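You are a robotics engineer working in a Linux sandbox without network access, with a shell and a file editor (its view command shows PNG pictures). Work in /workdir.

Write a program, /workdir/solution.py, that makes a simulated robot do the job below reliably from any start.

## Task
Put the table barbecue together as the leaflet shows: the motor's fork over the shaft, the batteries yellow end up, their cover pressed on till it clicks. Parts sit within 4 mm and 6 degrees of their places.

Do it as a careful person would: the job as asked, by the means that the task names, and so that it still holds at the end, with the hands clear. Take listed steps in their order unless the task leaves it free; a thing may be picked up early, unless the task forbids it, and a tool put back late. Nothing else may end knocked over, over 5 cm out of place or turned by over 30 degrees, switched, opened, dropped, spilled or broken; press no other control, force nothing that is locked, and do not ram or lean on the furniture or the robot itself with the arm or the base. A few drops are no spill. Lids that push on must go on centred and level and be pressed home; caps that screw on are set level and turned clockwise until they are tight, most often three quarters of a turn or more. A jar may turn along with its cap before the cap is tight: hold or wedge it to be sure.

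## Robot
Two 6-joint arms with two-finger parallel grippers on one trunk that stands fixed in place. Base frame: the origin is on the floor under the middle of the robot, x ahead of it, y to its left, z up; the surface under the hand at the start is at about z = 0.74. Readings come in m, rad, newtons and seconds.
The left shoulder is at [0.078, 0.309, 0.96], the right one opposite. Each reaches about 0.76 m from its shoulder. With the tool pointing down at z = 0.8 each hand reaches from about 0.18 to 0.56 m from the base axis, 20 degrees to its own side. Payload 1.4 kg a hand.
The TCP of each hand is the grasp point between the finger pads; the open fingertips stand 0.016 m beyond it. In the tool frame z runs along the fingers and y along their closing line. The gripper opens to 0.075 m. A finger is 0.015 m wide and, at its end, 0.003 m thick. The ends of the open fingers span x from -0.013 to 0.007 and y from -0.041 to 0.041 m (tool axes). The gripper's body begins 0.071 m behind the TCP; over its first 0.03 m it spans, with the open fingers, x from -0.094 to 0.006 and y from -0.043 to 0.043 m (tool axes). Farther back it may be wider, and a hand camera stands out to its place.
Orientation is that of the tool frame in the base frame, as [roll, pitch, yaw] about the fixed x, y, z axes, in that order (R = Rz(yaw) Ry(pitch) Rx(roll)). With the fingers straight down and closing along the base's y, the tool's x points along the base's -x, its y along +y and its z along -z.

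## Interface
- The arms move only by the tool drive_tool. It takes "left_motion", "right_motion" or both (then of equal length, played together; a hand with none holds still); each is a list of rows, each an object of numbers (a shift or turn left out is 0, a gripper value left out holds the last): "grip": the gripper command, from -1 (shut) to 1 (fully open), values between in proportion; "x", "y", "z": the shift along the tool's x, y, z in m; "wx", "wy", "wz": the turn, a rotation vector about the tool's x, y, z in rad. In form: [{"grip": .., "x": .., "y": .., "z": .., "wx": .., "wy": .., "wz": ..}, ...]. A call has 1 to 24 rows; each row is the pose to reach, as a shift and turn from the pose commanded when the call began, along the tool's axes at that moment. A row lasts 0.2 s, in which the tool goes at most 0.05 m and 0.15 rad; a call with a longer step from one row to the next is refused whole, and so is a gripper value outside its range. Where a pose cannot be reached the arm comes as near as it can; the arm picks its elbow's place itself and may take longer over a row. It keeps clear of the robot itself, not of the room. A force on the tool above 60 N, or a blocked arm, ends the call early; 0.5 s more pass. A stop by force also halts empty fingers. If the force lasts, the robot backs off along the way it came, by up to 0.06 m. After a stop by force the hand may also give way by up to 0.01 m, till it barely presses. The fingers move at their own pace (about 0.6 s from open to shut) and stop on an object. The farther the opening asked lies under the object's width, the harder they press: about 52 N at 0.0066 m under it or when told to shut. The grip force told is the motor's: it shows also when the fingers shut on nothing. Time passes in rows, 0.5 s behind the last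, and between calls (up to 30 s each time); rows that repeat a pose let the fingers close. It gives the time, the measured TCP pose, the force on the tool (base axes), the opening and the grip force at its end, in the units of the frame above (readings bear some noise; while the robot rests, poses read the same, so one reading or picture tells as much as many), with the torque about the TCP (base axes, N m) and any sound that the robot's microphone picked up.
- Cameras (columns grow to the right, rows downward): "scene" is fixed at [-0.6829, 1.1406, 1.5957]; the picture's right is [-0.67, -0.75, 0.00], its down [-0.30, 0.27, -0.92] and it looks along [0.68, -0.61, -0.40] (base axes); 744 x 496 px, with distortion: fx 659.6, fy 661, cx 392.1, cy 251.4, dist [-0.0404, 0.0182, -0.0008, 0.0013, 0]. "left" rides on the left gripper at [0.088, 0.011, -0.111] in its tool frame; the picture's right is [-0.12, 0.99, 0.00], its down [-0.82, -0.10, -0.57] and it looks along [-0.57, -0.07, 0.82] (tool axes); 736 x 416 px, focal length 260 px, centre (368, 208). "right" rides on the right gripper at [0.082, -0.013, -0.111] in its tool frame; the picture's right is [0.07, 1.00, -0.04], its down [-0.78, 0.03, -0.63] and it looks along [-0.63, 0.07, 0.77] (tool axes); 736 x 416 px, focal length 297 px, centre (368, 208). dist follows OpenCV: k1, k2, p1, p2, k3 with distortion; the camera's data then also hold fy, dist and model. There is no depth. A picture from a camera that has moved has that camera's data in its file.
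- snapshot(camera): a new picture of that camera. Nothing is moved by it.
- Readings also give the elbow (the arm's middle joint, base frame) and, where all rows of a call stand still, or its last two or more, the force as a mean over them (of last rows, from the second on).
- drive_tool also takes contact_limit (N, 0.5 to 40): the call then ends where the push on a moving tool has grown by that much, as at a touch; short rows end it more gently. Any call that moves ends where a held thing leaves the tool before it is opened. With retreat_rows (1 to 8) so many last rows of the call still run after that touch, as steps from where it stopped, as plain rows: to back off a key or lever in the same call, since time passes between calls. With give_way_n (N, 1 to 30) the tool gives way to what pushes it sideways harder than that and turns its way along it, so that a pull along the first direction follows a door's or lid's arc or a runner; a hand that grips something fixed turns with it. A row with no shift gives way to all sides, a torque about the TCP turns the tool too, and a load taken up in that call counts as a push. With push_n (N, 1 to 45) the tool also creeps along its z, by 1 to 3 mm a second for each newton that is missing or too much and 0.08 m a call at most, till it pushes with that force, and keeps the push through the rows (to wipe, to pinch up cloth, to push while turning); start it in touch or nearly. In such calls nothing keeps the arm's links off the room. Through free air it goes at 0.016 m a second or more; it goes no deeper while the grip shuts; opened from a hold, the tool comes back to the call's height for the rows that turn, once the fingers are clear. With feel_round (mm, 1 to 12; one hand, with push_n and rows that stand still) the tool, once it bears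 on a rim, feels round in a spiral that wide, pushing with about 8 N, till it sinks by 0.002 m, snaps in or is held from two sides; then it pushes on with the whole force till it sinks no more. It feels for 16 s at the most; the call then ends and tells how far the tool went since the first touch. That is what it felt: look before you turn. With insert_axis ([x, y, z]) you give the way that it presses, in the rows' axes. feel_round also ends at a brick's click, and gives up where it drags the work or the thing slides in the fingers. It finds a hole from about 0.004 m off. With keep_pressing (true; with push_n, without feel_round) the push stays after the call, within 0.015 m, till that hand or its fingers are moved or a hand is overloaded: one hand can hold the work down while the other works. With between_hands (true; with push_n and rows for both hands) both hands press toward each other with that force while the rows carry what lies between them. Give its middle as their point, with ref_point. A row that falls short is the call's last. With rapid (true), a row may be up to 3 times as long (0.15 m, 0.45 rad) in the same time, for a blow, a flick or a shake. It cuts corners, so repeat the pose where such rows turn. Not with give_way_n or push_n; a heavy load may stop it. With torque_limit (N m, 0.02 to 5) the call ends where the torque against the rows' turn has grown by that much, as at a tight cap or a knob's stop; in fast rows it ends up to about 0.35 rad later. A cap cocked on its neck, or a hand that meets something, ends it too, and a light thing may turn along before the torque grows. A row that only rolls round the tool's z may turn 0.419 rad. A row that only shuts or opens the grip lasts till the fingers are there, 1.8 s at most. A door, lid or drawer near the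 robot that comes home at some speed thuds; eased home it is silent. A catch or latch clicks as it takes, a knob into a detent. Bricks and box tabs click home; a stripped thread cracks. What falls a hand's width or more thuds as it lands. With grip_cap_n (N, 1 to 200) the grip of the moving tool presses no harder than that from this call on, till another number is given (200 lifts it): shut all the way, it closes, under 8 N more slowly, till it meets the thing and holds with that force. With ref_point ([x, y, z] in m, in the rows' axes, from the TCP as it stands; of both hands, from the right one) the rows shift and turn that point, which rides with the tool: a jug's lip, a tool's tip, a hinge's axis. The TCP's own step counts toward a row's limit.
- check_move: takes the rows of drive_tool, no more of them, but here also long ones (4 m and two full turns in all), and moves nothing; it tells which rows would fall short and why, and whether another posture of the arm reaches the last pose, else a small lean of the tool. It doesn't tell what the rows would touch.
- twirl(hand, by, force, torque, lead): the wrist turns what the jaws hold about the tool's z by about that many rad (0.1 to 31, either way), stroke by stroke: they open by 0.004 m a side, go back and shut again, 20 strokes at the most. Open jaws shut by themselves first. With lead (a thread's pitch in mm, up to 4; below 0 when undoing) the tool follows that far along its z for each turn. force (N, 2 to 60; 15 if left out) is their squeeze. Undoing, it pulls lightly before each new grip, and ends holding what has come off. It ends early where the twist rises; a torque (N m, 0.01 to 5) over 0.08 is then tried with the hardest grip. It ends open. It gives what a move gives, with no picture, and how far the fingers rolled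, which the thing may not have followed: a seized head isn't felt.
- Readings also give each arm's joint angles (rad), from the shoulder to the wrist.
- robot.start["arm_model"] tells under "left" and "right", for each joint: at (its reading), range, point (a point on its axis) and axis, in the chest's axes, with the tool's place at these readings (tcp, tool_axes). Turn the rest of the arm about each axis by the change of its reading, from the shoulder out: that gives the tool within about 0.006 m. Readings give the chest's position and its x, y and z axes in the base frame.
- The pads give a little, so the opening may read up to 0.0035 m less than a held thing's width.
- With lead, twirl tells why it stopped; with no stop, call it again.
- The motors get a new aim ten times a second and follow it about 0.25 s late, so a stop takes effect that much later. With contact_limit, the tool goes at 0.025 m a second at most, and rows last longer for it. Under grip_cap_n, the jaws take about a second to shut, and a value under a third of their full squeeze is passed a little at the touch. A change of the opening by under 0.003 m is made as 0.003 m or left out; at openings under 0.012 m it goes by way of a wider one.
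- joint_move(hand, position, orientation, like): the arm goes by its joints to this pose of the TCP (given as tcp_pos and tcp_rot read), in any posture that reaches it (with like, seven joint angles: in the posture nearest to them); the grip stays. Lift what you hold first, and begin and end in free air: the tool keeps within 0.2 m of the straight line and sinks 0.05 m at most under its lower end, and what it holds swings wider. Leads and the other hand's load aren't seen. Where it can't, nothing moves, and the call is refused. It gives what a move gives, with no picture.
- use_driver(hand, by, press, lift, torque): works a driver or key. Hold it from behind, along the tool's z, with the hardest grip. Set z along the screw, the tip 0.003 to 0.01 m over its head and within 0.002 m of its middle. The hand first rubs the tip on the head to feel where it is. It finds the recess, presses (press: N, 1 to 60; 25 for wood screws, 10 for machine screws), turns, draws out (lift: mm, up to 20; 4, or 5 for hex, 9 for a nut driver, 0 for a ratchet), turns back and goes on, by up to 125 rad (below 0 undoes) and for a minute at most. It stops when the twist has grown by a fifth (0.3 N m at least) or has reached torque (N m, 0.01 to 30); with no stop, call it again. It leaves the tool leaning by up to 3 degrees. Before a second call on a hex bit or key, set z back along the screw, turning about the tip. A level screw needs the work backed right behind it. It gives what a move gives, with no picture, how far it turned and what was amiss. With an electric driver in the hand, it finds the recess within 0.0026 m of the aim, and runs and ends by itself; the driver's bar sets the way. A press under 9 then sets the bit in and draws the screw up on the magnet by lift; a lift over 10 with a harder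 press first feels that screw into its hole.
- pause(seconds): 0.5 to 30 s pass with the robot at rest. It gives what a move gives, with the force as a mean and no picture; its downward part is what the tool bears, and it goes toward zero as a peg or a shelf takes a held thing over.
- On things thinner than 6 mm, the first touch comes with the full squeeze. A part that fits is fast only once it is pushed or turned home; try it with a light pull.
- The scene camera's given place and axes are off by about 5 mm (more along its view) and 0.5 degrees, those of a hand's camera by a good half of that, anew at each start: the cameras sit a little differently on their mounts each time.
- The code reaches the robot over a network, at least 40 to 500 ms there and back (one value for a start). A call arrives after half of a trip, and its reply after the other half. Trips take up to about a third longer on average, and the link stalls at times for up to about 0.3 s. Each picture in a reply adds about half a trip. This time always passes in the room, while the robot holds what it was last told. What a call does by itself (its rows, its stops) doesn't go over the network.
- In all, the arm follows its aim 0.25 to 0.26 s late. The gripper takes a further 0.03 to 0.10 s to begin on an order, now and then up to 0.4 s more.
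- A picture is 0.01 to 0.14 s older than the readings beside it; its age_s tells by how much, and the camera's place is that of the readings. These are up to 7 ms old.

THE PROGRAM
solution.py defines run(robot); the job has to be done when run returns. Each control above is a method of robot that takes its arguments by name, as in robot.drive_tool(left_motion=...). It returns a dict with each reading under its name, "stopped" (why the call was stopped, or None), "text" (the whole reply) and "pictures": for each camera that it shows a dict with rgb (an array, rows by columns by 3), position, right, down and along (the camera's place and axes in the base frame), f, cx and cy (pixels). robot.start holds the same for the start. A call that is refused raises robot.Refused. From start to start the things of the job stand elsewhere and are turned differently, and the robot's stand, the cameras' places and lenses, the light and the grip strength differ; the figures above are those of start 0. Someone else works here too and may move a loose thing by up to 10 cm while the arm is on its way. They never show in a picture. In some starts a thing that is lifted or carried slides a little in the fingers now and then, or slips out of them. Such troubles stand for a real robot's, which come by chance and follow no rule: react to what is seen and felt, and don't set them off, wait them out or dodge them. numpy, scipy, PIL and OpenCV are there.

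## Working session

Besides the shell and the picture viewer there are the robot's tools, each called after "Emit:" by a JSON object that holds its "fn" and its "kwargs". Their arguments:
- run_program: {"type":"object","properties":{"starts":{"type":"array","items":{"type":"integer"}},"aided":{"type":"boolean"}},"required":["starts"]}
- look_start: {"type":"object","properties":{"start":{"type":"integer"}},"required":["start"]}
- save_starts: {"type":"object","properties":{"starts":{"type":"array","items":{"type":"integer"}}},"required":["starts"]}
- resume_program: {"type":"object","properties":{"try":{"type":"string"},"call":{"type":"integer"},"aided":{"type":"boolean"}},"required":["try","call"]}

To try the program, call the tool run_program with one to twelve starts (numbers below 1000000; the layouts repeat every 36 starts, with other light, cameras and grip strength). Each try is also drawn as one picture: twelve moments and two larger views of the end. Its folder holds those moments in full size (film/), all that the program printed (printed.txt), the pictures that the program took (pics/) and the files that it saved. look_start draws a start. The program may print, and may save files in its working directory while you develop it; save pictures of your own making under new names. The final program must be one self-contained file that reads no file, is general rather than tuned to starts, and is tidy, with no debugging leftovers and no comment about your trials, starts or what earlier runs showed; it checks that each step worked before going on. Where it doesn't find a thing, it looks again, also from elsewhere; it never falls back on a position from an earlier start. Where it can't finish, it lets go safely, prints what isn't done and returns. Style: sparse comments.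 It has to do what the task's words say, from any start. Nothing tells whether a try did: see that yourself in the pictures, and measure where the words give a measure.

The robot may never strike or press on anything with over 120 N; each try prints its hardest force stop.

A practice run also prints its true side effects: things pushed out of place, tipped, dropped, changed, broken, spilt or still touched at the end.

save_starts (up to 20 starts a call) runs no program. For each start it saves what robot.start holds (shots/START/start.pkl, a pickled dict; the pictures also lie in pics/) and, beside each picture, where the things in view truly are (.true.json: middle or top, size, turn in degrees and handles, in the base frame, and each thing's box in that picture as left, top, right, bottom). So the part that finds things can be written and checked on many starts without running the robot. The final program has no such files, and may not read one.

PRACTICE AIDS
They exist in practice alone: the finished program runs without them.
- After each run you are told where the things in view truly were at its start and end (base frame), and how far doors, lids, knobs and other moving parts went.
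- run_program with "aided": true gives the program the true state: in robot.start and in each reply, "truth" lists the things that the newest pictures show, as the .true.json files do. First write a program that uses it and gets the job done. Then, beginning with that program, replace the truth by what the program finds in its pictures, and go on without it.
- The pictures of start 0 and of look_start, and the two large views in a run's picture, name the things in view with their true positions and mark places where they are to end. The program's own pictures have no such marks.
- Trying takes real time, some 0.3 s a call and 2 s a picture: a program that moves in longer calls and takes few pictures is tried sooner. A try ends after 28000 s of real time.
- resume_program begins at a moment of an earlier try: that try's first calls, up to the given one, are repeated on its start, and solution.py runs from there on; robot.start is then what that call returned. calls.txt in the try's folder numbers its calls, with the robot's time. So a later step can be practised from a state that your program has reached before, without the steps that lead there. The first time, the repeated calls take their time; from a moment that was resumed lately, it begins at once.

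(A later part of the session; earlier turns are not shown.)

```bash
cd /workdir && wc -l src/*.py && cat src/i_job.py
```

```text
   247 src/a_geom.py
   233 src/b_parts.py
   258 src/c_view.py
   343 src/d_arm.py
   341 src/e_room.py
   270 src/f_find.py
   347 src/g_plan.py
   473 src/i_job.py
  2512 total
from g_plan import *  # build: drop


# ---------------------------------------------------------------- handling the parts

CREEP = sigmas(0.4, 0.1, 0.4, 0.15, 0.8, 0.15)
OFFSETS = np.transpose(combinations(*[np.arange(-3.2, 3.3, 0.4) * MM] * 2))
PATIENCE = 45


class Handler(Planner):
    """Takes, carries, drags and seats things, and checks each move."""

    def base(self, step):
        return self.all(MOTOR)[0] if STEPS[step][0] in (BATTERY, COVER) else self.trough

    def seat(self, step):
        base, seat = self.base(step), self.seat_on_trough(step)
        if base is not self.trough:
            seat = inv(self.seat_on_trough(self.parts.index(base))) @ seat
        return base.at @ seat

    def off_seat(self, step):
        off = twist_between(np.eye(4), inv(self.seat(step)) @ self.parts[step].at)
        return off * [1, 1, 1, STEPS[step][0] not in (SHAFT, SPIT), 1, STEPS[step][0] is not BATTERY]

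    def in_seat(self, step):
        """Whether a part is in its seat, anywhere within the play that it has there."""
        off = np.abs(self.off_seat(step))
        off[:2] = (off[:2] - self.parts[step].kind.slack).clip(0)
        return bool(norm(off[:3]) < 0.0033 and norm(off[3:]) < 6 * DEG)

    def approach(self, arm, thing, grip, opening, short=0):
        """Brings the jaws to a pose on the thing, looking on the way."""
        planned = thing.at @ grip
        thing.tried.append(planned)
        self.park(self.other(arm))
        self.hover(arm, planned)
        for back in (0.03, short):
            view = self.look(arm)
            if not self.track(view, thing):
                raise Lost(thing)
            self.mind_twins([view], thing)
            change = twist_between(planned, thing.at @ grip)
            if norm(change[:3]) > 0.012 or norm(change[3:]) > 8 * DEG:
                thing.tried.pop()
                raise Trouble(f"the {thing.kind.name} has moved")
            if back > short:
                arm.jaws(opening)
            arm.trim()
            arm.move(self.stand_off(arm, thing.at @ grip, back, opening), 0.008)

    def grasp(self, arm, thing, hold):
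        kind = thing.kind
        self.approach(arm, thing, self.grips(kind)[hold], self.opening(kind, hold))
        arm.jaws(0)
        print('  width', arm.width, 'miss', arm.miss / sigmas(1, 1, 1, 1, 1, 1))  # dev
        if not -0.0035 < arm.width - kind.holds.widths[hold] * self.scale < 0.002 or arm.width < 0.001:
            arm.jaws(self.opening(kind, hold))
            arm.move(self.stand_off(arm, arm.at, 0.03, arm.width))
            raise Trouble(f"the {kind.name} was not gripped well")

    def take(self, arm, thing, hold, like):
        kind, grip = thing.kind, self.grips(thing.kind)[hold]
        note(f'{kind.name.split()[-1]}:{arm.side[0]}{hold}@{kind.holds.rows[hold, 4]:.0f}')  # dev
        thing.local = thing.local @ kind.turns[like]
        self.grasp(arm, thing, hold)
        offset = twist_between(np.eye(4), inv(arm.at) @ thing.at @ grip)
        print('  offset', offset / sigmas(1, 1, 1, 1, 1, 1))  # dev
        centred = nudged(np.eye(4), offset * [1, 0, 1, 0, 1, 0])
        lift = self.lift(thing)
        thing.origins.append((thing.parent, thing.local))
        thing.attach(arm, arm.at @ centred @ inv(grip), sigmas(1.2, 0.6, 1.2, 0.8, 1.2, 0.8))
        arm.hold(thing)
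        self.track(self.look(arm), thing)
        arm.move(shift(z=lift) @ arm.aim, 0.008)
        if arm.miss[2] < -0.003:
            arm.trim()
            arm.move(arm.aim, 0.004)

    def preview(self, arm, tool):
        """Looks at the trough from where a load that hides it is going to be held."""
        self.park(self.other(arm))
        self.travel(arm, self.within_reach(arm, shift(z=0.08) @ tool), 0.065)
        if not self.track(self.look(arm), self.trough):
            raise Lost(self.trough)

    def watch(self, arm, base=None):
        """Looks at how the load sits in the hand, and at what it is to go on."""
        view = self.look(arm)
        arm.held.loosen(CREEP)
        if base is not None and not self.track(view, base):
            base = self.trough if base.rides_on(self.trough) else base
            fit = self.fit(view, base)
            if fit.length > 150 and fit.score < base.kind.plain:
                raise Lost(base)
        self.track(view, arm.held)

    def lower(self, arm, place, start, end=-0.001):
        """Lets the load down over a place until it bears; tells how high over it that is."""
        lag = 0
        for height in np.r_[np.arange(start - 0.002, end + 0.001, -0.004), end]:
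            arm.move(shift(z=height) @ place @ inv(arm.held.local), 0.003)
            print('  down', round(height / MM), arm.miss / sigmas(1, 1, 1, 1, 1, 1), arm.force)  # dev
            if arm.miss[2] > np.clip(lag + 0.0018, 0.0028, 0.006):
                break
            lag = arm.miss[2]
        return arm.held.at[2, 3] - place[2, 3]

    def insert(self, arm, base, seat, entry):
        """Lets the load into a seat on `base`. Where it lands on the rim, it is lifted and tried
        at the likeliest spot that is left."""
        thing, rim = arm.held, entry * self.scale
        stretch = np.maximum(thing.kind.slack / 0.0018, 1)
        chances = np.exp(-0.5 * (norm(OFFSETS, axis=1) / 0.0013) ** 2)

        def tool(aside, height):
            return self.within_reach(arm, base.at @ seat @ shift(*aside, height) @ inv(thing.local))

        def off():
            return twist_between(np.eye(4), inv(base.at @ seat) @ thing.at)

        self.travel(arm, tool((0, 0), rim + 0.02))
        for attempt in range(16):
            aside = OFFSETS[chances.argmax()] * stretch
            for height in (0.012, 0.007, 0.003)[attempt > 0:]:
                if attempt % 2 == 0 and height > 0.003:
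                    self.watch(arm, base)
                if attempt == 0 or height == 0.003:
                    arm.trim()
                arm.move(tool(aside, rim + height), 0.004)
                print('  over', aside / MM, off() / sigmas(1, 1, 1, 1, 1, 1), 'miss', arm.miss / sigmas(1, 1, 1, 1, 1, 1), arm.force)  # dev
            chances *= 1 - 0.8 * np.exp(-0.5 * (norm(OFFSETS - off()[:2] / stretch, axis=1) / 0.0006) ** 2)
            height = self.lower(arm, base.at @ seat @ shift(*aside), rim)
            deep = 0.003 if thing.kind is SHAFT else 0.01
            near_enough = np.clip(entry - deep, 0.004, 0.004 + 0.006 * (attempt > 1))
            if height < near_enough:
                self.watch(arm, base)
                print('  lowered', (off() / sigmas(1, 1, 1, 1, 1, 1)).round(1))  # dev
                if off()[2] < near_enough and norm(off()[3:]) < 4 * DEG:
                    return
            note('x')  # dev
            rim = max(rim, min(height, entry * self.scale + 0.004))
            arm.move(tool(aside, rim + 0.012), 0.008)
        raise Trouble(f"the {thing.kind.name} does not go into its seat")

    def centre(self, arm, step):
        """Shifts a load that has much play in its seat to the middle of it."""
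        for _ in range(3):
            if norm(self.off_seat(step)[:2]) < 0.001:
                break
            note('c')  # dev
            arm.move(self.seat(step) @ shift(z=0.006) @ inv(arm.held.local), 0.003)
            arm.trim()
            self.lower(arm, self.seat(step), 0.005, 0)
            self.watch(arm, self.base(step))
            print('  centred', self.off_seat(step) / sigmas(1, 1, 1, 1, 1, 1))  # dev

    def release(self, arm, thing, parent, place, deviations):
        """Opens the jaws a little and draws them away. The thing rests level with the place."""
        arm.held, thing.fallen = None, parent is self.table and place[2, 2] < 0.9
        thing.attach(parent, nudged(place, twist_between(place, thing.at) * (PUSHED > 0)), deviations)
        arm.jaws(arm.width + 0.008)
        self.withdraw(arm)

    def withdraw(self, arm):
        tool = arm.at
        arm.move(self.within_reach(arm, shift(z=0.028) @ tool), 0.008)
        self.hover(arm, tool)

    def suppose_seated(self, step):
        thing, slack = self.parts[step], self.parts[step].kind.slack
        off = self.off_seat(step)[:2].clip(-slack / 2, slack / 2)
        thing.attach(self.base(step), self.seat(step) @ shift(*off),
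                     sigmas(*(0.6 * slack / MM), 0.5, 0.4, 0.3, 0.6))

    def looks_seated(self, views, step):
        """Whether the pictures show a part in its seat; None if they cannot show it."""
        self.suppose_seated(step)
        for view in views:
            self.track(view, self.base(step))
        self.mind_jolt(views, self.parts[step])
        seen = [self.observe(view, self.parts[step]) for view in views]
        print('  end', self.parts[step].kind.name, seen, (self.off_seat(step) / sigmas(1, 1, 1, 1, 1, 1)).round(1))  # dev
        if any(one is not None for one in seen):
            return any(seen) and self.in_seat(step)

    def check(self, views, step):
        """Makes sure that a part is in its seat; in doubt, by closer looks from more and more sides.
        The grate has so much play that it is seated anew if it has strayed."""
        thing, closer = self.parts[step], []
        middle = apply(self.seat(step), thing.kind.shape.middle * self.scale)
        for sides in ((0.8, -0.8), (-1.6, 0, 1.6), ()):
            if self.looks_seated(views, step) is not False:
                break
            if not sides:
                self.done.discard(step)
                thing.fallen = True
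                raise Lost(thing)
            note('?')  # dev
            self.suppose_seated(step)
            views = closer = closer + self.look_at(middle, 0.2, sides)
        if thing.kind is GRATE and norm(self.off_seat(step)[:2]) > 0.0018 + 0.0004 * self.recentrings:
            self.recentrings += 1
            self.done.discard(step)

    def put(self, arm, step):
        thing, base = self.parts[step], self.base(step)
        self.insert(arm, base, inv(base.at) @ self.seat(step), thing.kind.entry)
        if thing.kind is GRATE:
            self.centre(arm, step)
        self.done.add(step)
        self.latched |= thing.kind is COVER and arm.clicked
        self.release(arm, thing, base, self.seat(step), JOLTED)
        self.check([self.look(arm)], step)
        thing.tried.clear()

    def put_back(self, arm):
        parent, local = arm.held.origins[-1]
        note('back')  # dev
        if parent is self.table:
            return self.set_down(arm, parent.at @ local)
        kind = arm.held.kind
        self.insert(arm, parent, local, kind.entry if parent.rides_on(self.trough) else kind.lift)
        self.release(arm, arm.held, parent, parent.at @ local, JOLTED)

    def set_down(self, arm, spot):
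        thing = arm.held
        self.travel(arm, self.within_reach(arm, shift(z=0.018) @ spot @ inv(thing.local)))
        self.watch(arm)
        arm.trim()
        self.lower(arm, spot, 0.012)
        self.release(arm, thing, self.table, spot, STANDING)
        if self.track(self.look(arm), thing) is False:
            raise Lost(thing)

    def press(self, step):
        """Presses on a seated part with the fingertips, ever harder, till it clicks."""
        cost, arm, touch = self.plan_press(step)
        self.presses += 1
        if not np.isfinite(cost):
            raise Trouble("no hand can press on the cover")
        self.approach(arm, self.trough, touch, 0.024, 0.008)
        start, arm.clicked = arm.at, False
        for force in (6, 14, 22, 28, 34, 40, 45, 45):
            arm.push(force)
            print('  press', force, twist_between(start, arm.at) / sigmas(1, 1, 1, 1, 1, 1), arm.force, tru('cover', 'trough'))  # dev
            if arm.clicked or start[2, 3] - arm.at[2, 3] > 0.02:
                break
        self.latched, self.shaken = arm.clicked, True
        note(f'press{force}{"!" if arm.clicked else "?"}')  # dev
        arm.move(start, 0.003)
        self.withdraw(arm)
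        self.check([self.look(arm)], step)

    def pull(self, thing):
        """Slides a part into reach under a fingertip, and tells whether there was a way to."""
        plan = self.plan_pull(thing)
        if plan is None:
            return False
        arm, tool, way = plan
        note(f'pull{thing.kind.name}{arm.joints_for(tool)[0].round(1)}{way.round(3)}')  # dev
        touch = inv(thing.at) @ tool
        self.approach(arm, thing, inv(thing.at) @ shift(z=0.008) @ tool, WIDEST)
        arm.trim()
        pressed = shift(z=-0.004) @ thing.at @ touch
        arm.move(pressed, 0.003)
        print('  pressed', arm.miss / sigmas(1, 1, 1, 1, 1, 1), arm.force)  # dev
        thing.attach(self.table, shift(*way) @ thing.at, STANDING + PUSHED * [0.7, 0.7, 0, 0, 0, 3])
        arm.move(shift(*way) @ pressed, 0.005)
        print('  pulled', arm.miss / sigmas(1, 1, 1, 1, 1, 1), arm.force)  # dev
        self.withdraw(arm)
        view = self.look(arm)
        self.mind_slide(view, thing, -way, 60)
        if not self.track(view, thing):
            raise Lost(thing)
        return True

    def drag(self, path):
        """Slides the trough along a way as far as one grip takes it; tells whether to its end."""
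        plan = self.plan_trough_grip(path)
        if plan is None:
            raise Trouble("no hand can move the trough")
        arm, hold, reach = plan
        note(f'drag:{arm.side[0]}{reach}/{len(path)}>{yaw_of(path[-1]) / DEG:.0f}')  # dev
        self.grasp(arm, self.trough, hold)
        offset, self.shaken = inv(self.trough.at) @ arm.at, bool(self.done)
        self.trough.attach(arm, self.trough.at, STANDING)
        try:
            arm.follow(arm.solve(path[:reach] @ offset)[0], pace=0.2)
            self.trough.tried.clear()
            arm.move(arm.at, 0.004)
        finally:
            self.release(arm, self.trough, self.table, path[reach - 1], STANDING + PUSHED / 2)
        if not self.track(self.look(arm), self.trough):
            raise Lost(self.trough)
        return reach == len(path)


# ---------------------------------------------------------------- the job

COVERED_BY = {GRATE: SPIT, REST: SPIT, SHAFT: MOTOR, MOTOR: BATTERY, BATTERY: COVER, SPIT: GUARD}
COVER_STEP = [kind for kind, _, _ in STEPS].index(COVER)


class Job(Handler):
    def __init__(self, robot):
        super().__init__(robot)
        self.done, self.missing, self.errands = set(), [], []
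        self.arrived = self.docked = self.shaken = self.latched = False
        self.presses = self.recentrings = 0

    def take_stock(self):
        self.survey()
        self.trough, self.parts = self.all(TROUGH)[0], []
        for kind, _, _ in STEPS:
            self.parts.append(next(thing for thing in self.all(kind) if thing not in self.parts))
        self.mark_table()

    def carry(self, arm, step, hold, like, errand):
        """Takes up a part. What is to be done with it is tried in turn till the hand is free."""
        self.errands = [errand, self.put_back, self.put_back]
        self.done.discard(step)
        self.take(arm, self.parts[step], hold, like)

    def move_aside(self, step, keep_off=()):
        plan = self.plan_shift(step, keep_off)
        if plan is not None:
            arm, hold, like, spot = plan
            note('aside')  # dev
            self.carry(arm, step, hold, like, partial(self.set_down, spot=spot))
        return plan is not None

    def bring_trough(self, step):
        """Works toward a place for the trough where the hands reach all its seats, and tells
        whether there was anything to do."""
        path, barring = self.plan_drag([k for k in range(step, len(STEPS) if step else 1)
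                                        if k not in self.done], DRAG_COST * (1 + 2 * self.arrived))
        if barring:
            swept = [(TROUGH.shape, stand @ pose(np.eye(3) * self.scale)) for stand in path]
            if not self.move_aside(self.parts.index(barring[0]), swept):
                raise Trouble(f"the {barring[0].kind.name} is in the trough's way")
        elif len(path) > 1:
            self.arrived = self.drag(path) and step > 0
        else:
            self.docked = step > 0
        return bool(barring) or len(path) > 1

    def review(self):
        """Checks the parts that are in place and can still be reached."""
        views = self.look_at(apply(self.trough.body[1], TROUGH.shape.middle), 0.26)
        if not sum(bool(self.track(view, self.trough)) for view in views):
            raise Lost(self.trough)
        placed = [STEPS[step][0] for step in self.done]
        for step in sorted(self.done):
            if COVERED_BY.get(STEPS[step][0]) not in placed:
                self.check(views, step)
        self.shaken = False

    def advance(self, step):
        """Does the next thing that a step needs."""
        thing = self.parts[step]
        easiest = min(self.seat_costs(arm, step).min() for arm in self.arms)
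        if (step and not self.docked or easiest > HOPELESS_COST) and self.bring_trough(step):
            return
        if self.shaken:
            return self.review()
        taking = min((self.pick_costs(arm, thing)[0] + thing.kind.holds.costs).min() for arm in self.arms)
        if taking > PULL_COST + 2 * len(thing.tried) and self.pull(thing):
            return
        cost, arm, hold, like = self.plan_direct(step)
        print(' cost', round(cost, 1), round(easiest, 1))  # dev
        regrip = REGRIP_COST + RESCUE * thing.fallen if thing.parent is self.table else 2 * HOPELESS_COST
        if cost > easiest + regrip and self.move_aside(step):
            return
        if not np.isfinite(cost):
            if self.bring_trough(step):
                return
            raise Trouble(f"no hand can bring the {thing.kind.name} to its seat")
        if thing.kind is GRATE and not thing.rides_on(self.trough):
            self.preview(arm, self.seat(step) @ self.grips(GRATE)[hold])
        self.carry(arm, step, hold, like, partial(self.put, step=step))

    def recover(self, thing):
        """Finds a thing again. It may have gone with what it rests on, or fallen."""
        base = thing.parent
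        if isinstance(base, Thing) and not thing.fallen:
            views = self.look_at(apply(base.body[1], base.kind.shape.middle), 0.32)
            if not sum(bool(self.track(view, base)) for view in views):
                return self.recover(base)
            if False not in [self.track(view, thing) for view in views]:
                return
            thing.fallen = True
        steps = [step for step, part in enumerate(self.parts) if part.rides_on(thing) and thing.fallen]
        self.done -= set(steps)
        likely = [thing.at] + [self.seat(step) for step in steps[:1]]
        self.search(thing, likely + [parent.at @ local for parent, local in thing.origins[-1:]])
        if steps and self.in_seat(steps[0]):
            self.suppose_seated(steps[0])
            self.done, thing.fallen = self.done | set(steps), False
        self.shaken |= bool(self.done) and (bool(steps) or thing is self.trough)
        self.docked &= thing is not self.trough

    def act(self):
        """Does the one thing that is most urgent, and tells whether there was any."""
        busy = [arm for arm in self.arms if arm.held]
        if self.missing:
            self.recover(self.missing[-1])
            self.missing.pop()
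        elif busy:
            self.errands[0](busy[0])
        elif COVER_STEP in self.done and not self.latched and self.presses < 3:
            self.press(COVER_STEP)
        elif len(self.done) < len(STEPS):
            self.advance(min(set(range(len(STEPS))) - self.done))
        else:
            return False
        return True

    def take_in(self, trouble):
        """Takes note of what has gone wrong."""
        note(f'[{trouble} #{len(LOG)}]')  # dev
        if not isinstance(trouble, Lost):
            self.errands = self.errands[1:] or [self.let_go]
            return
        thing = trouble.thing
        if thing.parent in self.arms:
            thing.parent.held, thing.fallen = None, True
            thing.attach(self.table, shift(z=self.level - thing.at[2, 3]) @ thing.at, JOLTED)
        self.missing.append(thing)

    def let_go(self, arm):
        """Sets the load down at the nearest free spot of the table that the hand can reach."""
        spots = np.concatenate([self.free_spots(arm.held, lie)[0] for lie in arm.held.kind.lies])
        costs = (self.strain(arm, spots @ inv(arm.held.local), 0.02)
                 + 10 * norm(twist_between(arm.held.at, spots) * np.repeat([1, 0.1], 3), axis=1))
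        if not np.isfinite(costs).any():
            raise Trouble(f"there is no place for the {arm.held.kind.name}")
        self.set_down(arm, spots[costs.argmin()])

    def work(self):
        self.take_stock()
        most, idle = 0, 0
        while idle < PATIENCE:
            try:
                if not self.act():
                    return
            except Trouble as trouble:
                self.take_in(trouble)
                idle += 2
            most, idle = max(most, len(self.done)), 0 if len(self.done) > most else idle + 1
        raise Trouble("the job makes no headway")

    def wind_up(self):
        """Frees the hands, draws them back, and says what is left undone."""
        for arm in self.arms:
            for chore in [self.let_go] * bool(arm.held) + [self.park]:
                try:
                    chore(arm)
                except Trouble as trouble:
                    print(f"While clearing up: {trouble}.")
        left = [kind.name for step, (kind, _, _) in enumerate(STEPS) if step not in self.done]
        left += ["the cover's click"] * (not self.latched)
        print(f"Not done: {', '.join(left)}." if left else "The barbecue is put together.")


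def run(robot):
    job = Job(robot)
    try:
        job.work()
    except Trouble as trouble:
        print(f"Stopped: {trouble}.")
    job.wind_up()
```

```bash
cd /workdir && cat src/b_parts.py && cat src/f_find.py
```

```text
from a_geom import *  # build: drop


# ---------------------------------------------------------------- the kit, at its nominal size

SIDES = (1, -1)
NOTCHES, SLOTS = np.outer((38.5, 46), np.arange(6) - 2.5)
TROUGH_FLOOR = np.transpose(combinations(np.arange(-100, 101, 25), np.arange(-50, 51, 25), 45)) * MM


def trough_solids():
    solids = walls(-120.6, 120.6, -72.3, 72.3, 45.4, 109.2, 2.8)
    solids += [box(-117.8, 117.8, -69.5, 69.5, 45.4, 47.7)]
    for sx in SIDES:
        for sy in SIDES:
            solids += [box(sx * 72.4, sx * 101.4, sy * 77.4, sy * 80.3, 79.5, 109.2),
                       box(sx * 72.4, sx * 75.4, sy * 72.3, sy * 77.4, 79.5, 109.2),
                       box(sx * 98.4, sx * 101.4, sy * 72.3, sy * 77.4, 79.5, 109.2),
                       rod((sx * 112.7, sy * 52.7, 45.4), (sx * 112.7, sy * 82.6, 2), 3.7,
                           rims=(0, 0)),
                       box(sx * 105.9, sx * 119.5, sy * 72.9, sy * 86.6, 0, 1)]
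        ends = sx * 120.6, sx * 126.5
        pin = sx * 123.4, 113.8
        solids += [rod((sx * 112.7, -78.6, 3), (sx * 112.7, 78.6, 3), 3, rims=(0, 0)),
                   box(*ends, 48.3, 121.3, 88.2, 106.9),
                   prism([(85.1, 106.9), (92.6, 106.9), (92.6, 114.2), (90, 119), (85.1, 119)],
                         0, *ends),
                   prism([(121.3, 106.9), (100.6, 106.9), (100.6, 114.2), (103.2, 119),
                          (121.3, 119)], 0, *ends),
                   rod((*pin, 119), (*pin, 158), 2.9, rims=(0, 0)),
                   rod((*pin, 148), (*pin, 150), 7.6),
                   rod((*pin, 158), (*pin, 165), 2.9, 1.2, rims=(0, 1))]
    solids += walls(139.1, 181.4, 60.9, 132, 67.9, 84.2, 2.95)
    return solids + [box(142, 178.5, 63.8, 129.1, 67.9, 71.3), box(120.6, 139.1, 59, 70, 61.6, 71.3)]


def grate_solids():
    """Most of the bars have no edges, lest they be taken for their neighbours."""
    bars = [box(x - 2.6, x + 2.6, -65.5, 65.5, 6.5, 9.8) for x in np.linspace(-111, 111, 14)]
    for bar in bars[1:4] + bars[5:9] + bars[10:-1]:
        bar.edges = bar.edges[:0]
    return ([box(-16.5, 16.5, -3.7, 3.7, 9.8, 39.8), box(-20.7, 20.7, -5.5, 5.5, 39.8, 54.4)]
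            + [box(-113.5, 113.5, s * 53.1, s * 58.7, 0, 6.5) for s in SIDES] + bars)


def rest_solids():
    def flank(x, side):
        return [(x + side * 3.4, 20), (x + side * 3.4, 29), (x + side * 8.2, 36.9)]

    teeth = [flank(a, 1) + flank(b, -1)[::-1] for a, b in zip(NOTCHES, NOTCHES[1:])]
    teeth += [flank(s * NOTCHES[-1], s) + [(s * 120.3, 36.9), (s * 120.3, 20)] for s in SIDES]
    return ([box(-120.3, 120.3, -1.7, 1.7, 0, 20)] + [prism(t, 1, -1.7, 1.7) for t in teeth]
            + [box(s * 76, s * 97.4, -1.7, 1.7, -27.2, 0) for s in SIDES])


def rest_rack_solids():
    return ([box(-105.7, 105.7, -43.4, 43.4, 0, 5.7), box(-105.7, 105.7, -18.6, 18.6, 5.7, 21.8)]
            + [box(-105.7, 105.7, s * 23.9, s * 43.4, 5.7, 21.8) for s in SIDES])


def turned(*sections):
    """Round sections along x, each as its two ends, their radii and which rims are sharp."""
    return [rod((a, 0, 0), (b, 0, 0), ra, rb, rims) for a, b, ra, rb, *rims in sections]


def shaft_solids():
    return turned((-137.7, -117, 2.5, 2.5, 1, 0), (-117, -113.5, 5, 6.05, 1, 0),
                  (-113.5, 113.5, 6.05, 6.05, 0, 0), (113.5, 117, 6.05, 5, 0, 1),
                  (117, 137.7, 2.5, 2.5, 0, 1))


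def cradle_solids():
    solids = [box(-96.3, 96.3, -17.3, 17.3, 0, 4.6)]
    for s in SIDES:
        solids += [box(s * 74.2, s * 89.4, -17.3, 17.3, 4.6, 14.1)]
        solids += [box(s * 74.2, s * 89.4, t * 7.7, t * 17.3, 14.1, 21.9) for t in SIDES]
    return solids


def motor_solids():
    return ([box(-17.2, 17.2, -31.5, 31.5, 0.6, 65), box(-27.8, -17.2, -8.6, 8.6, 44.5, 46.7)]
            + [box(-27.8, -17.2, s * 4.6, s * 8.6, 33, 44.5) for s in SIDES],
            rims(13, (0, 15.2, 65.1), (0, -15.2, 65.1)))


def battery_solids():
    return ([rod((0, 0, 0.2), (0, 0, 45.6), 12.3, rims=(1, 0)),
             rod((0, 0, 45.6), (0, 0, 46.5), 12.3, 11.4, rims=(0, 1))], rims(12.3, (0, 0, 32.3)))


def cover_solids():
    mouth = box(-17.8, 17.8, -32.2, 32.2, 0.1, 1).corners[:4]
    return [box(-20.6, 20.6, -35, 35, 0.2, 28.7)], [ring_edges(mouth)]


def spit_solids():
    return turned((-135.7, -120, 6.6, 8.7, 1, 0), (-120, -85, 8.7, 9.6, 0, 0),
                  (-85, -55.8, 9.6, 7, 0, 1), (-55.8, -41.7, 6.7, 6.7, 0, 1),
                  (-41.7, 119, 2.2, 2.2, 0, 0), (119, 131.8, 4.3, 4.3, 1, 0),
                  (131.8, 135.7, 12.8, 12.8, 1, 1))


def spit_rack_solids():
    blocks = list(zip([-143.9, *(SLOTS + 4)], [*(SLOTS - 4), 143.9]))
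    return ([box(s * 57.5, s * 72.8, -143.9, 143.9, 0, 21.2) for s in SIDES]
            + [box(s * 57.5, s * 72.8, *block, 21.2, 26.3) for s in SIDES for block in blocks]
            + [box(-57.5, 57.5, s * 129.7, s * 143.9, 0, 8.9) for s in SIDES])


def guard_solids():
    return ([box(-133.7, 133.7, -20.1, 20.1, 0, 2.5), rod((0, 0, 2.5), (0, 0, 11.5), 5.2, rims=(1, 0)),
             rod((0, 0, 11.5), (0, 0, 24.7), 9.4)], rims(3.8, (123.3, 0, 2.5), (-123.3, 0, 2.5)))


def leaflet_solids(size):
    """A board that leans back over its foot. Only the board has edges."""
    wedge = prism(size * np.array([(0, 1), (150, 261), (200, 0)]), 1, -210 * size, 210 * size)
    wedge.edges = ring_edges(wedge.corners[[0, 1, 4, 3]])
    return [wedge]


def rims(radius, *centres):
    return [ring_edges(circle(centre, UP, radius)) for centre in centres]


DOWN = np.diag([-1.0, 1.0, -1.0])
ALONG, ACROSS, AROUND = (0, 180), (90, -90), range(0, 360, 15)
ROLLS = (0, 12, -12, 25, -25, 40, -40)
RESCUE = 4.5  # the cost of a hold that is meant for fallen parts
PITCHES = (-30, -15, 0, 10, 20, 30, 40, 47, 52, 56, 60)
FLAT, ALL_ROUND = range(46, 68, 2), range(-180, 180, 15)


def holds(point, headings, width, cost=0.0, pitches=PITCHES, lean=0):
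    return [(*point, heading, pitch, width, cost, lean) for heading in headings for pitch in pitches]


def tip_holds(back, height, headings, width, cost):
    """Holds that fall short of a part's middle, for parts at the very end of the arm's reach."""
    return [row for heading in headings
            for row in holds(rz(heading * DEG) @ (-back, 0, height), [heading], width, cost, FLAT)]


class Holds:
    """Ways to grip a kind of part: the pads' middle, the tool's axes, the width and a cost."""

    def __init__(self, families):
        rows = np.reshape(sum(families, []), (-1, 8))
        heading, pitch, width, cost, lean = rows[:, 3:].T
        self.points, self.widths = rows[:, :3] * MM, width * MM
        self.axes = rx(lean * DEG) @ rz(heading * DEG) @ ry(-pitch * DEG) @ DOWN
        self.costs = cost + ((pitch / 40) ** 2 - pitch.clip(None, 0) / 40).clip(None, 2.5)
        self.usual = (heading % 45 == 0) & (pitch % 10 == 0) & (cost < 1.1)
        self.rows = rows  # dev


class Kind:
    """A kind of thing. `yaws` and `rolls` are the turns that leave it the same, `twins` those that
    nearly do, and `lies` those that it can rest in. `lift` and `entry` tell how deep it sits in its
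    rack and in its seat, `slack` how loosely, and `play` how far the jaws open past it. It counts
    as seen when the share `plain` of its edges is found."""

    def __init__(self, name, shape, yaws=ALONG, rolls=(0,), twins=(), lies=(np.eye(3),), holds=(),
                 lift=10, entry=0, slack=(1, 1), play=14, plain=0.4):
        self.name, self.shape, self.holds, self.plain = name, shape, Holds(holds), plain
        roll, yaw = combinations(rolls, yaws)
        self.turns, self.period = pose(rz(yaw * DEG) @ rx(roll * DEG)), 2 * np.pi / len(yaws)
        self.turn_costs = (roll != 0) * (2 + np.abs(roll) / 30)
        middle = shift(z=shape.middle[2])
        self.twins = [middle @ pose(twin) @ inv(middle) for twin in twins]
        self.lies = [pose(lie, -(shape.corners @ lie[2]).min() * UP) for lie in lies]
        self.lift, self.entry, self.play = lift * MM, entry * MM, play * MM
        self.slack = np.multiply(slack, MM)


QUARTER = np.pi / 2
TROUGH = Kind("trough", Shape(trough_solids()), (0,), play=9, plain=0.35, holds=(
    [holds((x, s * 70.9, 93), ALONG, 2.5, abs(x) / 150) for s in SIDES for x in (-45, 0, 45)]
    + [holds((t * 87, s * 74.9, 95), ALONG, 10.8, 0.7) for s in SIDES for t in SIDES]
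    + [holds((s * 119.2, y, 93), ACROSS, 2.5, 0.4) for s in SIDES for y in (-30, 15)]))
GRATE = Kind("grate", Shape(grate_solids()), entry=62, slack=(4, 4), plain=0.33,
             holds=[holds((0, 0, 46), ALONG, 11.6), holds((0, 0, 46), ACROSS, 42.4, 0.6),
                    holds((0, 0, 48), ACROSS, 42.4, 1, (-22, -8))])
REST = Kind("spit rest", Shape(rest_solids()), lies=[rx(QUARTER)], lift=22, entry=27, play=8, plain=0.3,
            holds=[holds((x, 0, 19), ALONG, 3.3, abs(x) / 60) for x in (-38.5, 0, 38.5)]
            + [holds((x, -s * 6, 18.45), ALONG, 37, RESCUE + abs(x) / 60, [0], s * 90)
               for x in (-38.5, 0, 38.5) for s in SIDES])
SHAFT = Kind("worm shaft", Shape(shaft_solids(), ragged=0.08), rolls=ROLLS, lift=14, entry=11, slack=(3, 1.4),
             play=9, plain=0.28,
             holds=[holds((x, 0, 2), ALONG, 13.4, abs(x) / 35 + 0.4 * (lean == 0), lean=lean)
                    for x in (-40, 0, 40) for lean in (0, -8)]
             + [holds((s * 80, 0, 2), ALONG, 13.4, RESCUE) for s in SIDES])
MOTOR = Kind("motor", Shape(*motor_solids(), 1.5), (0,), twins=[rz(np.pi), rx(np.pi), ry(np.pi)],
             lies=[rx(k * QUARTER) for k in range(4)] + [ry(QUARTER), ry(-77 * DEG)], entry=12.5,
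             holds=[holds((0, 0, 50), ALONG, 63.4), holds((0, 0, 58), ACROSS, 34.6, 0.4),
                    holds((0, 0, 33), ALONG, 63.4, RESCUE, ALL_ROUND),
                    holds((0, 0, 16), ACROSS, 34.6, RESCUE, [p for p in ALL_ROUND if abs(p) > 80])])
BATTERY = Kind("battery", Shape(*battery_solids(), 1.5), AROUND, twins=[ry(np.pi)],
               lies=[ry(k * QUARTER) for k in range(3)], entry=29.5,
               holds=[holds((0, 0, 40), AROUND, 25), tip_holds(4, 44, (0, 5, 10), 25, 2),
                      tip_holds(7, 46, (0, 5, 10), 25, 4), holds((0, 0, 27), [0], 25, RESCUE, ALL_ROUND)])
COVER = Kind("battery cover", Shape(*cover_solids(), 1.5), twins=[rx(np.pi)],
             lies=[np.eye(3), rx(QUARTER), ry(QUARTER)], entry=28,
             holds=[holds((0, 0, 17), ACROSS, 41.6), holds((0, 0, 21), ALONG, 70.5, 3),
                    tip_holds(14, 21, ACROSS, 41.6, 1.5), tip_holds(26, 22, ACROSS, 41.6, 2.5),
                    tip_holds(14, 22, ALONG, 70.5, 4.5),
                    holds((0, 0, 14.5), ACROSS, 41.6, RESCUE, ALL_ROUND),
                    holds((-16, 0, 14.5), [0], 28.7, RESCUE, (70, 90, 110), 90),
                    holds((-16, 0, 14.5), [0], 28.7, RESCUE, (70, 90, 110), -90)])
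SPIT = Kind("spit", Shape(spit_solids()), (0,), ROLLS, lift=14, entry=17, slack=(3, 1.2), play=6,
            holds=[holds((x, 0, 0), ALONG, 3.8, x / 100) for x in (0, 35)]
            + [holds((-80, 0, 0), ALONG, 18, 1), holds((80, 0, 0), ALONG, 3.8, RESCUE)])
GUARD = Kind("cog guard", Shape(*guard_solids()), lies=[np.eye(3), rx(116 * DEG)], entry=16,
             holds=[holds((0, 0, 17), AROUND, 19.2), tip_holds(4, 21, AROUND, 19.2, 2)])
REST_RACK = Kind("rack of the rests", Shape(rest_rack_solids()))
CRADLE = Kind("cradle of the shaft", Shape(cradle_solids()))
SPIT_RACK = Kind("rack of the spits", Shape(spit_rack_solids()), (0,))
LEAFLETS = [Kind("leaflet", Shape(leaflet_solids(size), step=6), (0,), plain=0.72)
            for size in np.arange(0.86, 1.15, 0.02)]

# What each rack holds, where, and how loosely.
STOCK = {REST_RACK: [(REST, (0, s * 21.2, 31.8), sigmas(2, 1.5, 0.5, 3, 0.2, 0.4)) for s in SIDES],
         CRADLE: [(SHAFT, (0, 0, 21.9), sigmas(2, 0.8, 0.5, 0, 0.2, 0.4))],
         SPIT_RACK: [(SPIT, (-37.9, y, 23.5), sigmas(2, 1.2, 0.7, 0, 0.3, 0.6)) for y in SLOTS]}

# The leaflet's steps, with each part's seat in the trough's axes: its place and its turn.
STEPS = ([(GRATE, (0, 0, 47.7), 0)]
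         + [(REST, (0, s * 74.85, 110.5), 0) for s in SIDES]
         + [(SHAFT, (0, 96.6, 110.6), 0), (MOTOR, (160.25, 96.45, 72.1), 0)]
         + [(BATTERY, (160.25, 96.45 + s * 15.2, 107.6), 0) for s in SIDES]
         + [(COVER, (160.25, 96.45, 131), 0)]
         + [(SPIT, (x, -37.9, 133.6), 90) for x in NOTCHES[::-1]]
         + [(GUARD, (0, 113.8, 150), 0)])
from e_room import *  # build: drop


# ---------------------------------------------------------------- the table from above

CELL, MAP_CORNER, MAP_SIZE = 0.004, np.array([0.05, -0.95]), (260, 450)


def cells(points):
    whole = np.rint((points[..., :2] - MAP_CORNER) / CELL).astype(np.int32)
    return whole.clip(0, np.subtract(MAP_SIZE, 1))


def patch(image, points, value):
    cv2.fillConvexPoly(image, cv2.convexHull(cells(points)[:, ::-1].astype(np.int32)), value)


def least_on(image, poses, points):
    """For each pose, the map's least value under the points."""
    least = np.full(len(poses), np.inf)
    for point in points:
        least = np.minimum(least, image[tuple(cells(poses[:, :2, :3] @ point + poses[:, :2, 3]).T)])
    return least


def footprint(points, spacing=0.014):
    """The lowest of the points over each small square."""
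    points = points[np.argsort(points[:, 2])]
    return points[np.unique(np.rint(points[:, :2] / spacing), axis=0, return_index=True)[1]]


# ---------------------------------------------------------------- finding things

KIT = (TROUGH, SPIT_RACK, GRATE, REST_RACK, LEAFLETS[0], MOTOR, GUARD, CRADLE, COVER, BATTERY, BATTERY)
LOOKOUTS = np.array([(-0.75, 0.1, -0.1, -0.12, 0, 0), (-0.65, 0.12, -0.1, -0.1, 0, 1.8),
                     (-0.35, 0.62, -0.75, -0.15, 0, 0), (-0.05, -0.03, 0.2, -0.08, 0, 0),
                     (0.3, 0.62, -0.75, -0.15, 0, 0), (0.85, 0.12, -0.1, -0.1, 0, -1.75)])


def distinct(poses, merits, shape, count):
    """The best of the poses, leaving out those that are much like a better one."""
    poses, chosen = poses[np.argsort(-merits)], []
    while len(poses) and len(chosen) < count:
        chosen.append(poses[0].copy())
        poses = poses[norm(poses[:, :3, 3] - poses[0, :3, 3], axis=1)
                      + shape.extent * norm(poses[:, :3, :3] - poses[0, :3, :3], axis=(1, 2)) > 0.022]
    return np.array(chosen)


class Finder(Room):
    """Searches pictures for things whose places are not known."""

    def look_round(self, aside=0.0):
        """Pictures of the whole table, from both hands and the scene camera."""
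        views = []
        for arm in self.arms:
            self.park(self.other(arm))
            mirror = np.sign(arm.foot[1])
            for angles in (LOOKOUTS + [0, 0, 0, 0, 0, aside]) * [mirror, 1, 1, 1, 1, mirror]:
                self.travel(arm, arm.links(angles)[2], None if arm.held else 0.004)
                views.append(self.look(arm))
        return views + [self.look()]

    def look_at(self, target, distance, sides=(0.8, -0.8)):
        """Pictures of a place from several sides, by the hand that is nearer or empty."""
        arm = min(self.arms, key=lambda one: norm(target - one.foot) + 0.2 * bool(one.held))
        self.park(self.other(arm))
        radial = np.arctan2(*(target - arm.foot)[1::-1])
        return [self.visit(arm, target, radial + side, 1.0, distance) for side in sides]

    def unexplained(self, view, known):
        """The part of a picture that shows neither the robot nor one of the known things."""
        clear = self.restored(view).clear.copy()
        for thing in known:
            for hull in thing.kind.shape.hulls:
                view.blank(apply(thing.body[1], hull), 1)
        clear, view.clear = view.clear, clear
        return clear

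    def places(self, kind, lie=np.eye(4), centre=(0, 0), radius=2.0, heights=0):
        """Batches of level poses all over the table or a part of it, close enough for a search."""
        step = np.interp(kind.shape.extent, (0.03, 0.15, 0.2), (0.006, 0.012, 0.016))
        period = kind.period if abs(lie[2, 2]) > 0.9 else 2 * np.pi
        yaws = np.linspace(0, period, int(period * kind.shape.extent / step / 1.2) + 1, endpoint=False)
        x, y, z = combinations(np.arange(0.13, 1, step), np.arange(-0.95, 0.95, step), heights)
        spots = shift(x, y, z + self.level)[(np.hypot(x - 0.06, np.abs(y) - 0.3) < 0.85)
                                            & (np.hypot(x - centre[0], y - centre[1]) < radius)]
        for some in np.array_split(spots, len(spots) * len(yaws) // 40000 + 1):
            yield (some[:, None] @ pose(rz(yaws))).reshape(-1, 4, 4)

    def lying(self, lie):
        return pose(lie[:3, :3], lie[:3, 3] * self.scale)

    def landings(self, kind, centre, radius):
        """Poses that a fallen part may have come to rest in, on the table or on other things."""
        ground = np.zeros(MAP_SIZE, np.float32)
        hulls = [apply(thing.body[1], hull) for thing in self.things for hull in thing.kind.shape.hulls]
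        for hull in sorted(hulls, key=lambda corners: corners[:, 2].max()):
            patch(ground, hull, hull[:, 2].max() - self.level)
        slopes = np.linspace(-1, 1, 41) ** 3 if kind.shape.extent > 0.1 else np.zeros(1)
        for lie in map(self.lying, kind.lies):
            for places in self.places(kind, lie, centre, radius):
                heights = np.full((len(places), len(slopes)), -1, np.float32)
                for point in footprint(apply(lie, kind.shape.probes * self.scale), 0.008):
                    under = ground[tuple(cells(apply(places, [point])[:, 0]).T)]
                    heights = np.maximum(heights, under[:, None] + np.float32(point[0] * slopes - point[2]))
                best = (heights + 0.004 * np.abs(slopes)).argmin(1)
                rise = heights[np.arange(len(best)), best]
                propped = shift(z=rise) @ places @ pose(ry(np.arctan(slopes[best])))
                yield np.r_[places, propped[rise > 0.002]] @ lie

    def candidates(self, views, known, shape, batches, doubt, count):
        """The poses that the edges in the pictures speak for most, and how much."""
        masks = [self.unexplained(view, known) for view in views]

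        def merits(poses):
            total, sight = sum(sweep(view, mask, shape, poses.reshape(-1, 4, 4), self.scale)
                               for view, mask in zip(views, masks))
            return (total / np.sqrt(sight + 0.7)).reshape(poses.shape[:-2])

        def net(poses):
            """Lines that run on past a thing's ends are not its edges."""
            beyond = merits(poses @ shift(2 * shape.extent * np.array([[1], [-1]])))
            return merits(poses) - 0.8 * beyond.max(0).clip(0)

        poses, rough = np.zeros((0, 4, 4)), []
        for batch in batches:
            rough = np.r_[rough, merits(batch)]
            best = np.argsort(-rough)[:8000]
            poses, rough = np.r_[poses, batch][best], rough[best]
        poses = distinct(poses, net(poses), shape, 15 * count)
        for share in (2, 1):
            trials = nudged(poses[:, None], SCATTER[:40] * share * doubt)
            poses = trials[np.arange(len(poses)), merits(trials).argmax(1)]
        poses = distinct(poses, net(poses), shape, count)
        return zip(poses, net(poses))

    def trial_fit(self, view, shape, at, doubt, tries):
        """Fits a shape near a supposed pose, without believing anything yet."""
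        slope = self.table.slope() - lever(at[:3, 3] - self.restored(view).eye) @ view.frame.slope()
        slope[:3, 0] -= at[:3, 3] - view.eye
        spread = slope @ self.belief.spread @ slope.T + np.diag(doubt ** 2)
        return fit_shape(view, shape, at, spread, self.scale, [t.body for t in self.things], tries)

    def appraise(self, views, shape, at, doubt, tries=20):
        """How well the best pictures bear out a supposed pose, and the pose as they have it."""
        probes = apply(at, shape.probes * self.scale)
        sizes = [view.shows(probes).mean() * view.f / norm(at[:3, 3] - view.eye) for view in views]
        fits = [self.trial_fit(views[k], shape, at, doubt, tries) for k in np.argsort(sizes)[-5:]]
        weights = np.sqrt([fit.length for fit in fits])
        shares = weights * [fit.score for fit in fits] / (weights.sum() + 4)
        return shares.sum(), nudged(at, twist_between(at, fits[shares.argmax()].at) * (doubt > 0))

    def occupied(self, kind, at):
        """Whether a known thing of that kind already stands at the pose."""
        return any((kind.shape.distance(apply(inv(thing.at) @ at, kind.shape.probes), 0.01) < 0.006).mean() > 0.6
                   for thing in self.all(kind))

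    def find(self, views, kind, shape, poses, fallen=False, likely=()):
        """The pose that is borne out best by all the pictures, with its score. The farther it is
        from the likely ones, the less that counts."""
        known, results = self.all(kind) if fallen else self.things, []
        doubt = np.repeat([0.002, 0.003 / shape.extent], 3) * [1, 1, fallen, fallen, fallen, 1]
        found = list(self.candidates(views, known, shape, poses, doubt, 20 if fallen else 10))
        for at, merit in found + [(at, found[0][1]) for at in likely]:
            score, at = self.appraise(views, shape, at, doubt)
            away = min((norm(at[:3, 3] - other[:3, 3]) for other in likely), default=0.15)
            score = (score - 0.25 * (away - 0.15)) * (not self.occupied(kind, at))
            results.append((score + 0.3 * merit, score, at))
        self.results = results  # dev
        print('  find', kind.name, max(results, key=lambda r: r[0])[2][:3, 3] * 1000, np.array(sorted([r[:2] for r in results])[::-1][:4]).ravel(), np.array([r[1] for r in results[len(found):]]))  # dev
        return max(results, key=lambda result: result[0])[1:]

    def confirm(self, views, thing, tries=40):
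        probes = apply(thing.body[1], thing.kind.shape.probes)
        shares = np.array([self.restored(view).shows(probes).mean() for view in views])
        views = [views[k] for k in np.argsort(-shares) if shares[k] > 0.4]
        views = [view for view in views if self.observe(view, thing, tries=tries)]
        self.mind_twins(views, thing)
        for part in self.things * (thing.kind in STOCK):
            if part.parent is thing:
                self.mind_offset(views[:8], part)
                print('  racked', part.kind.name, part.local[:3, 3] / MM / self.scale)  # dev

    def find_trough(self, views):
        """The arms' faults are not known yet, so each picture is searched by itself."""
        fits = [(view, self.trial_fit(view, TROUGH.shape, at, PUSHED, 150)) for view in views
                for at, _ in self.candidates([view], [], TROUGH.shape,
                                             self.places(TROUGH, heights=(-0.03, 0, 0.03)), PUSHED / 3, 3)]
        view, fit = max(fits, key=lambda one: one[1].score * one[1].length / (one[1].length + 500))
        if fit.over(TROUGH.plain):
            at = pose(rz(yaw_of(fit.at)), (*fit.at[:2, 3], self.level))
            trough = self.add(TROUGH, at, STANDING + 8 * PUSHED)
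            self.accept(view, trough, fit, *self.expect(view, trough))
            self.confirm(views, trough, 300)
        return fit.over(TROUGH.plain)

    def find_leaflet(self, views):
        """The leaflet's size is its own. A few sizes are searched for, then those near to each."""
        results = []
        for kinds in np.reshape(LEAFLETS, (3, 5)):
            at = self.find(views, kinds[2], kinds[2].shape, self.places(kinds[2]))[1]
            results += [(*self.appraise(views, kind.shape, at, PUSHED, 60), kind) for kind in kinds]
        score, at, kind = max(results, key=lambda result: result[0])
        print('  leaflet', np.array([r[0] for r in results]), at[:3, 3])  # dev
        if score > kind.plain:
            self.add(kind, at, STANDING)
        return score > kind.plain

    def find_new(self, views, kind, fallen=False):
        if kind is TROUGH or kind in LEAFLETS:
            return self.find_trough(views) if kind is TROUGH else self.find_leaflet(views)
        shape = kind.shape.joined([(part.shape, shift(*np.multiply(place, MM)))
                                   for part, place, _ in STOCK.get(kind, ())])
        poses = self.landings(kind, (0, 0), 2) if fallen else self.places(kind)
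        score, at = self.find(views, kind, shape, poses, fallen)
        if score < kind.plain - 0.04:
            return False
        thing = self.add(kind, at, STANDING + PUSHED + JOLTED * fallen)
        thing.fallen = fallen
        self.confirm(views, thing)
        return True

    def survey(self):
        """Finds the whole kit. Where a thing does not show, it looks again from elsewhere."""
        asides = [0.2, -0.2]
        views = self.look_round()
        for kind in KIT:
            while not (self.find_new(views, kind)
                       or not asides and len(kind.lies) > 1 and self.find_new(views, kind, True)):
                if not asides and kind in LEAFLETS:
                    break
                if not asides:
                    raise Trouble(f"the {kind.name} is not to be found")
                note(f'again:{kind.name}')  # dev
                views = views[-13:] + self.look_round(asides.pop())

    def search(self, thing, likely):
        """Looks for a thing around where it was, and then all over the table."""
        group, kind = [t for t in self.things if t.rides_on(thing)], thing.kind
        shape, centre = self.whole(thing, [t for t in group if t is not thing]), thing.at[:3, 3]
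        centre = np.r_[centre[:2], self.level + 0.03]
        for arm in self.arms:
            if arm.at[2, 3] < self.level + 0.2:
                self.travel(arm, self.within_reach(arm, shift(z=self.level + 0.21 - arm.at[2, 3]) @ arm.at))
        self.things = [t for t in self.things if t not in group]
        self.unknown = kind.shape.high[2] * (not thing.fallen)
        try:
            views = self.look_at(centre, 0.32, (0.8, 0, -0.8))
            for radius, margin in ((0.22, 0.08), (2, 0), (2, -0.04)):
                poses = (self.landings(kind, centre, min(radius, 0.6)) if thing.fallen
                         else self.places(kind, centre=centre, radius=radius))
                score, at = self.find(views, kind, shape, poses, thing.fallen, likely)
                if score > kind.plain + margin:
                    break
                views = views[:3] + self.look_round(0.2 * (len(views) > 3))
            else:
                raise Trouble(f"the {kind.name} is not to be found")
        finally:
            self.things, self.unknown = self.things + group, 0.0
        note(f'found{(twist_between(thing.at, at) / sigmas(1, 1, 1, 1, 1, 1)).round().astype(int)}')  # dev
        thing.attach(self.table, at, STANDING + PUSHED + 2 * JOLTED * thing.fallen)
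        self.confirm(views, thing)
        if thing.fallen:
            thing.loosen(JOLTED)
            self.confirm(self.look_at(thing.at[:3, 3], 0.2), thing, 200)
        if kind in (SHAFT, SPIT):
            thing.local = thing.local @ pose(rx(-np.arctan2(*thing.at[2, 1:3])))
        elif kind is BATTERY and abs(thing.at[2, 2]) < 0.9:
            thing.local = thing.local @ pose(rz(np.arctan2(*thing.at[2, 1::-1])))
```

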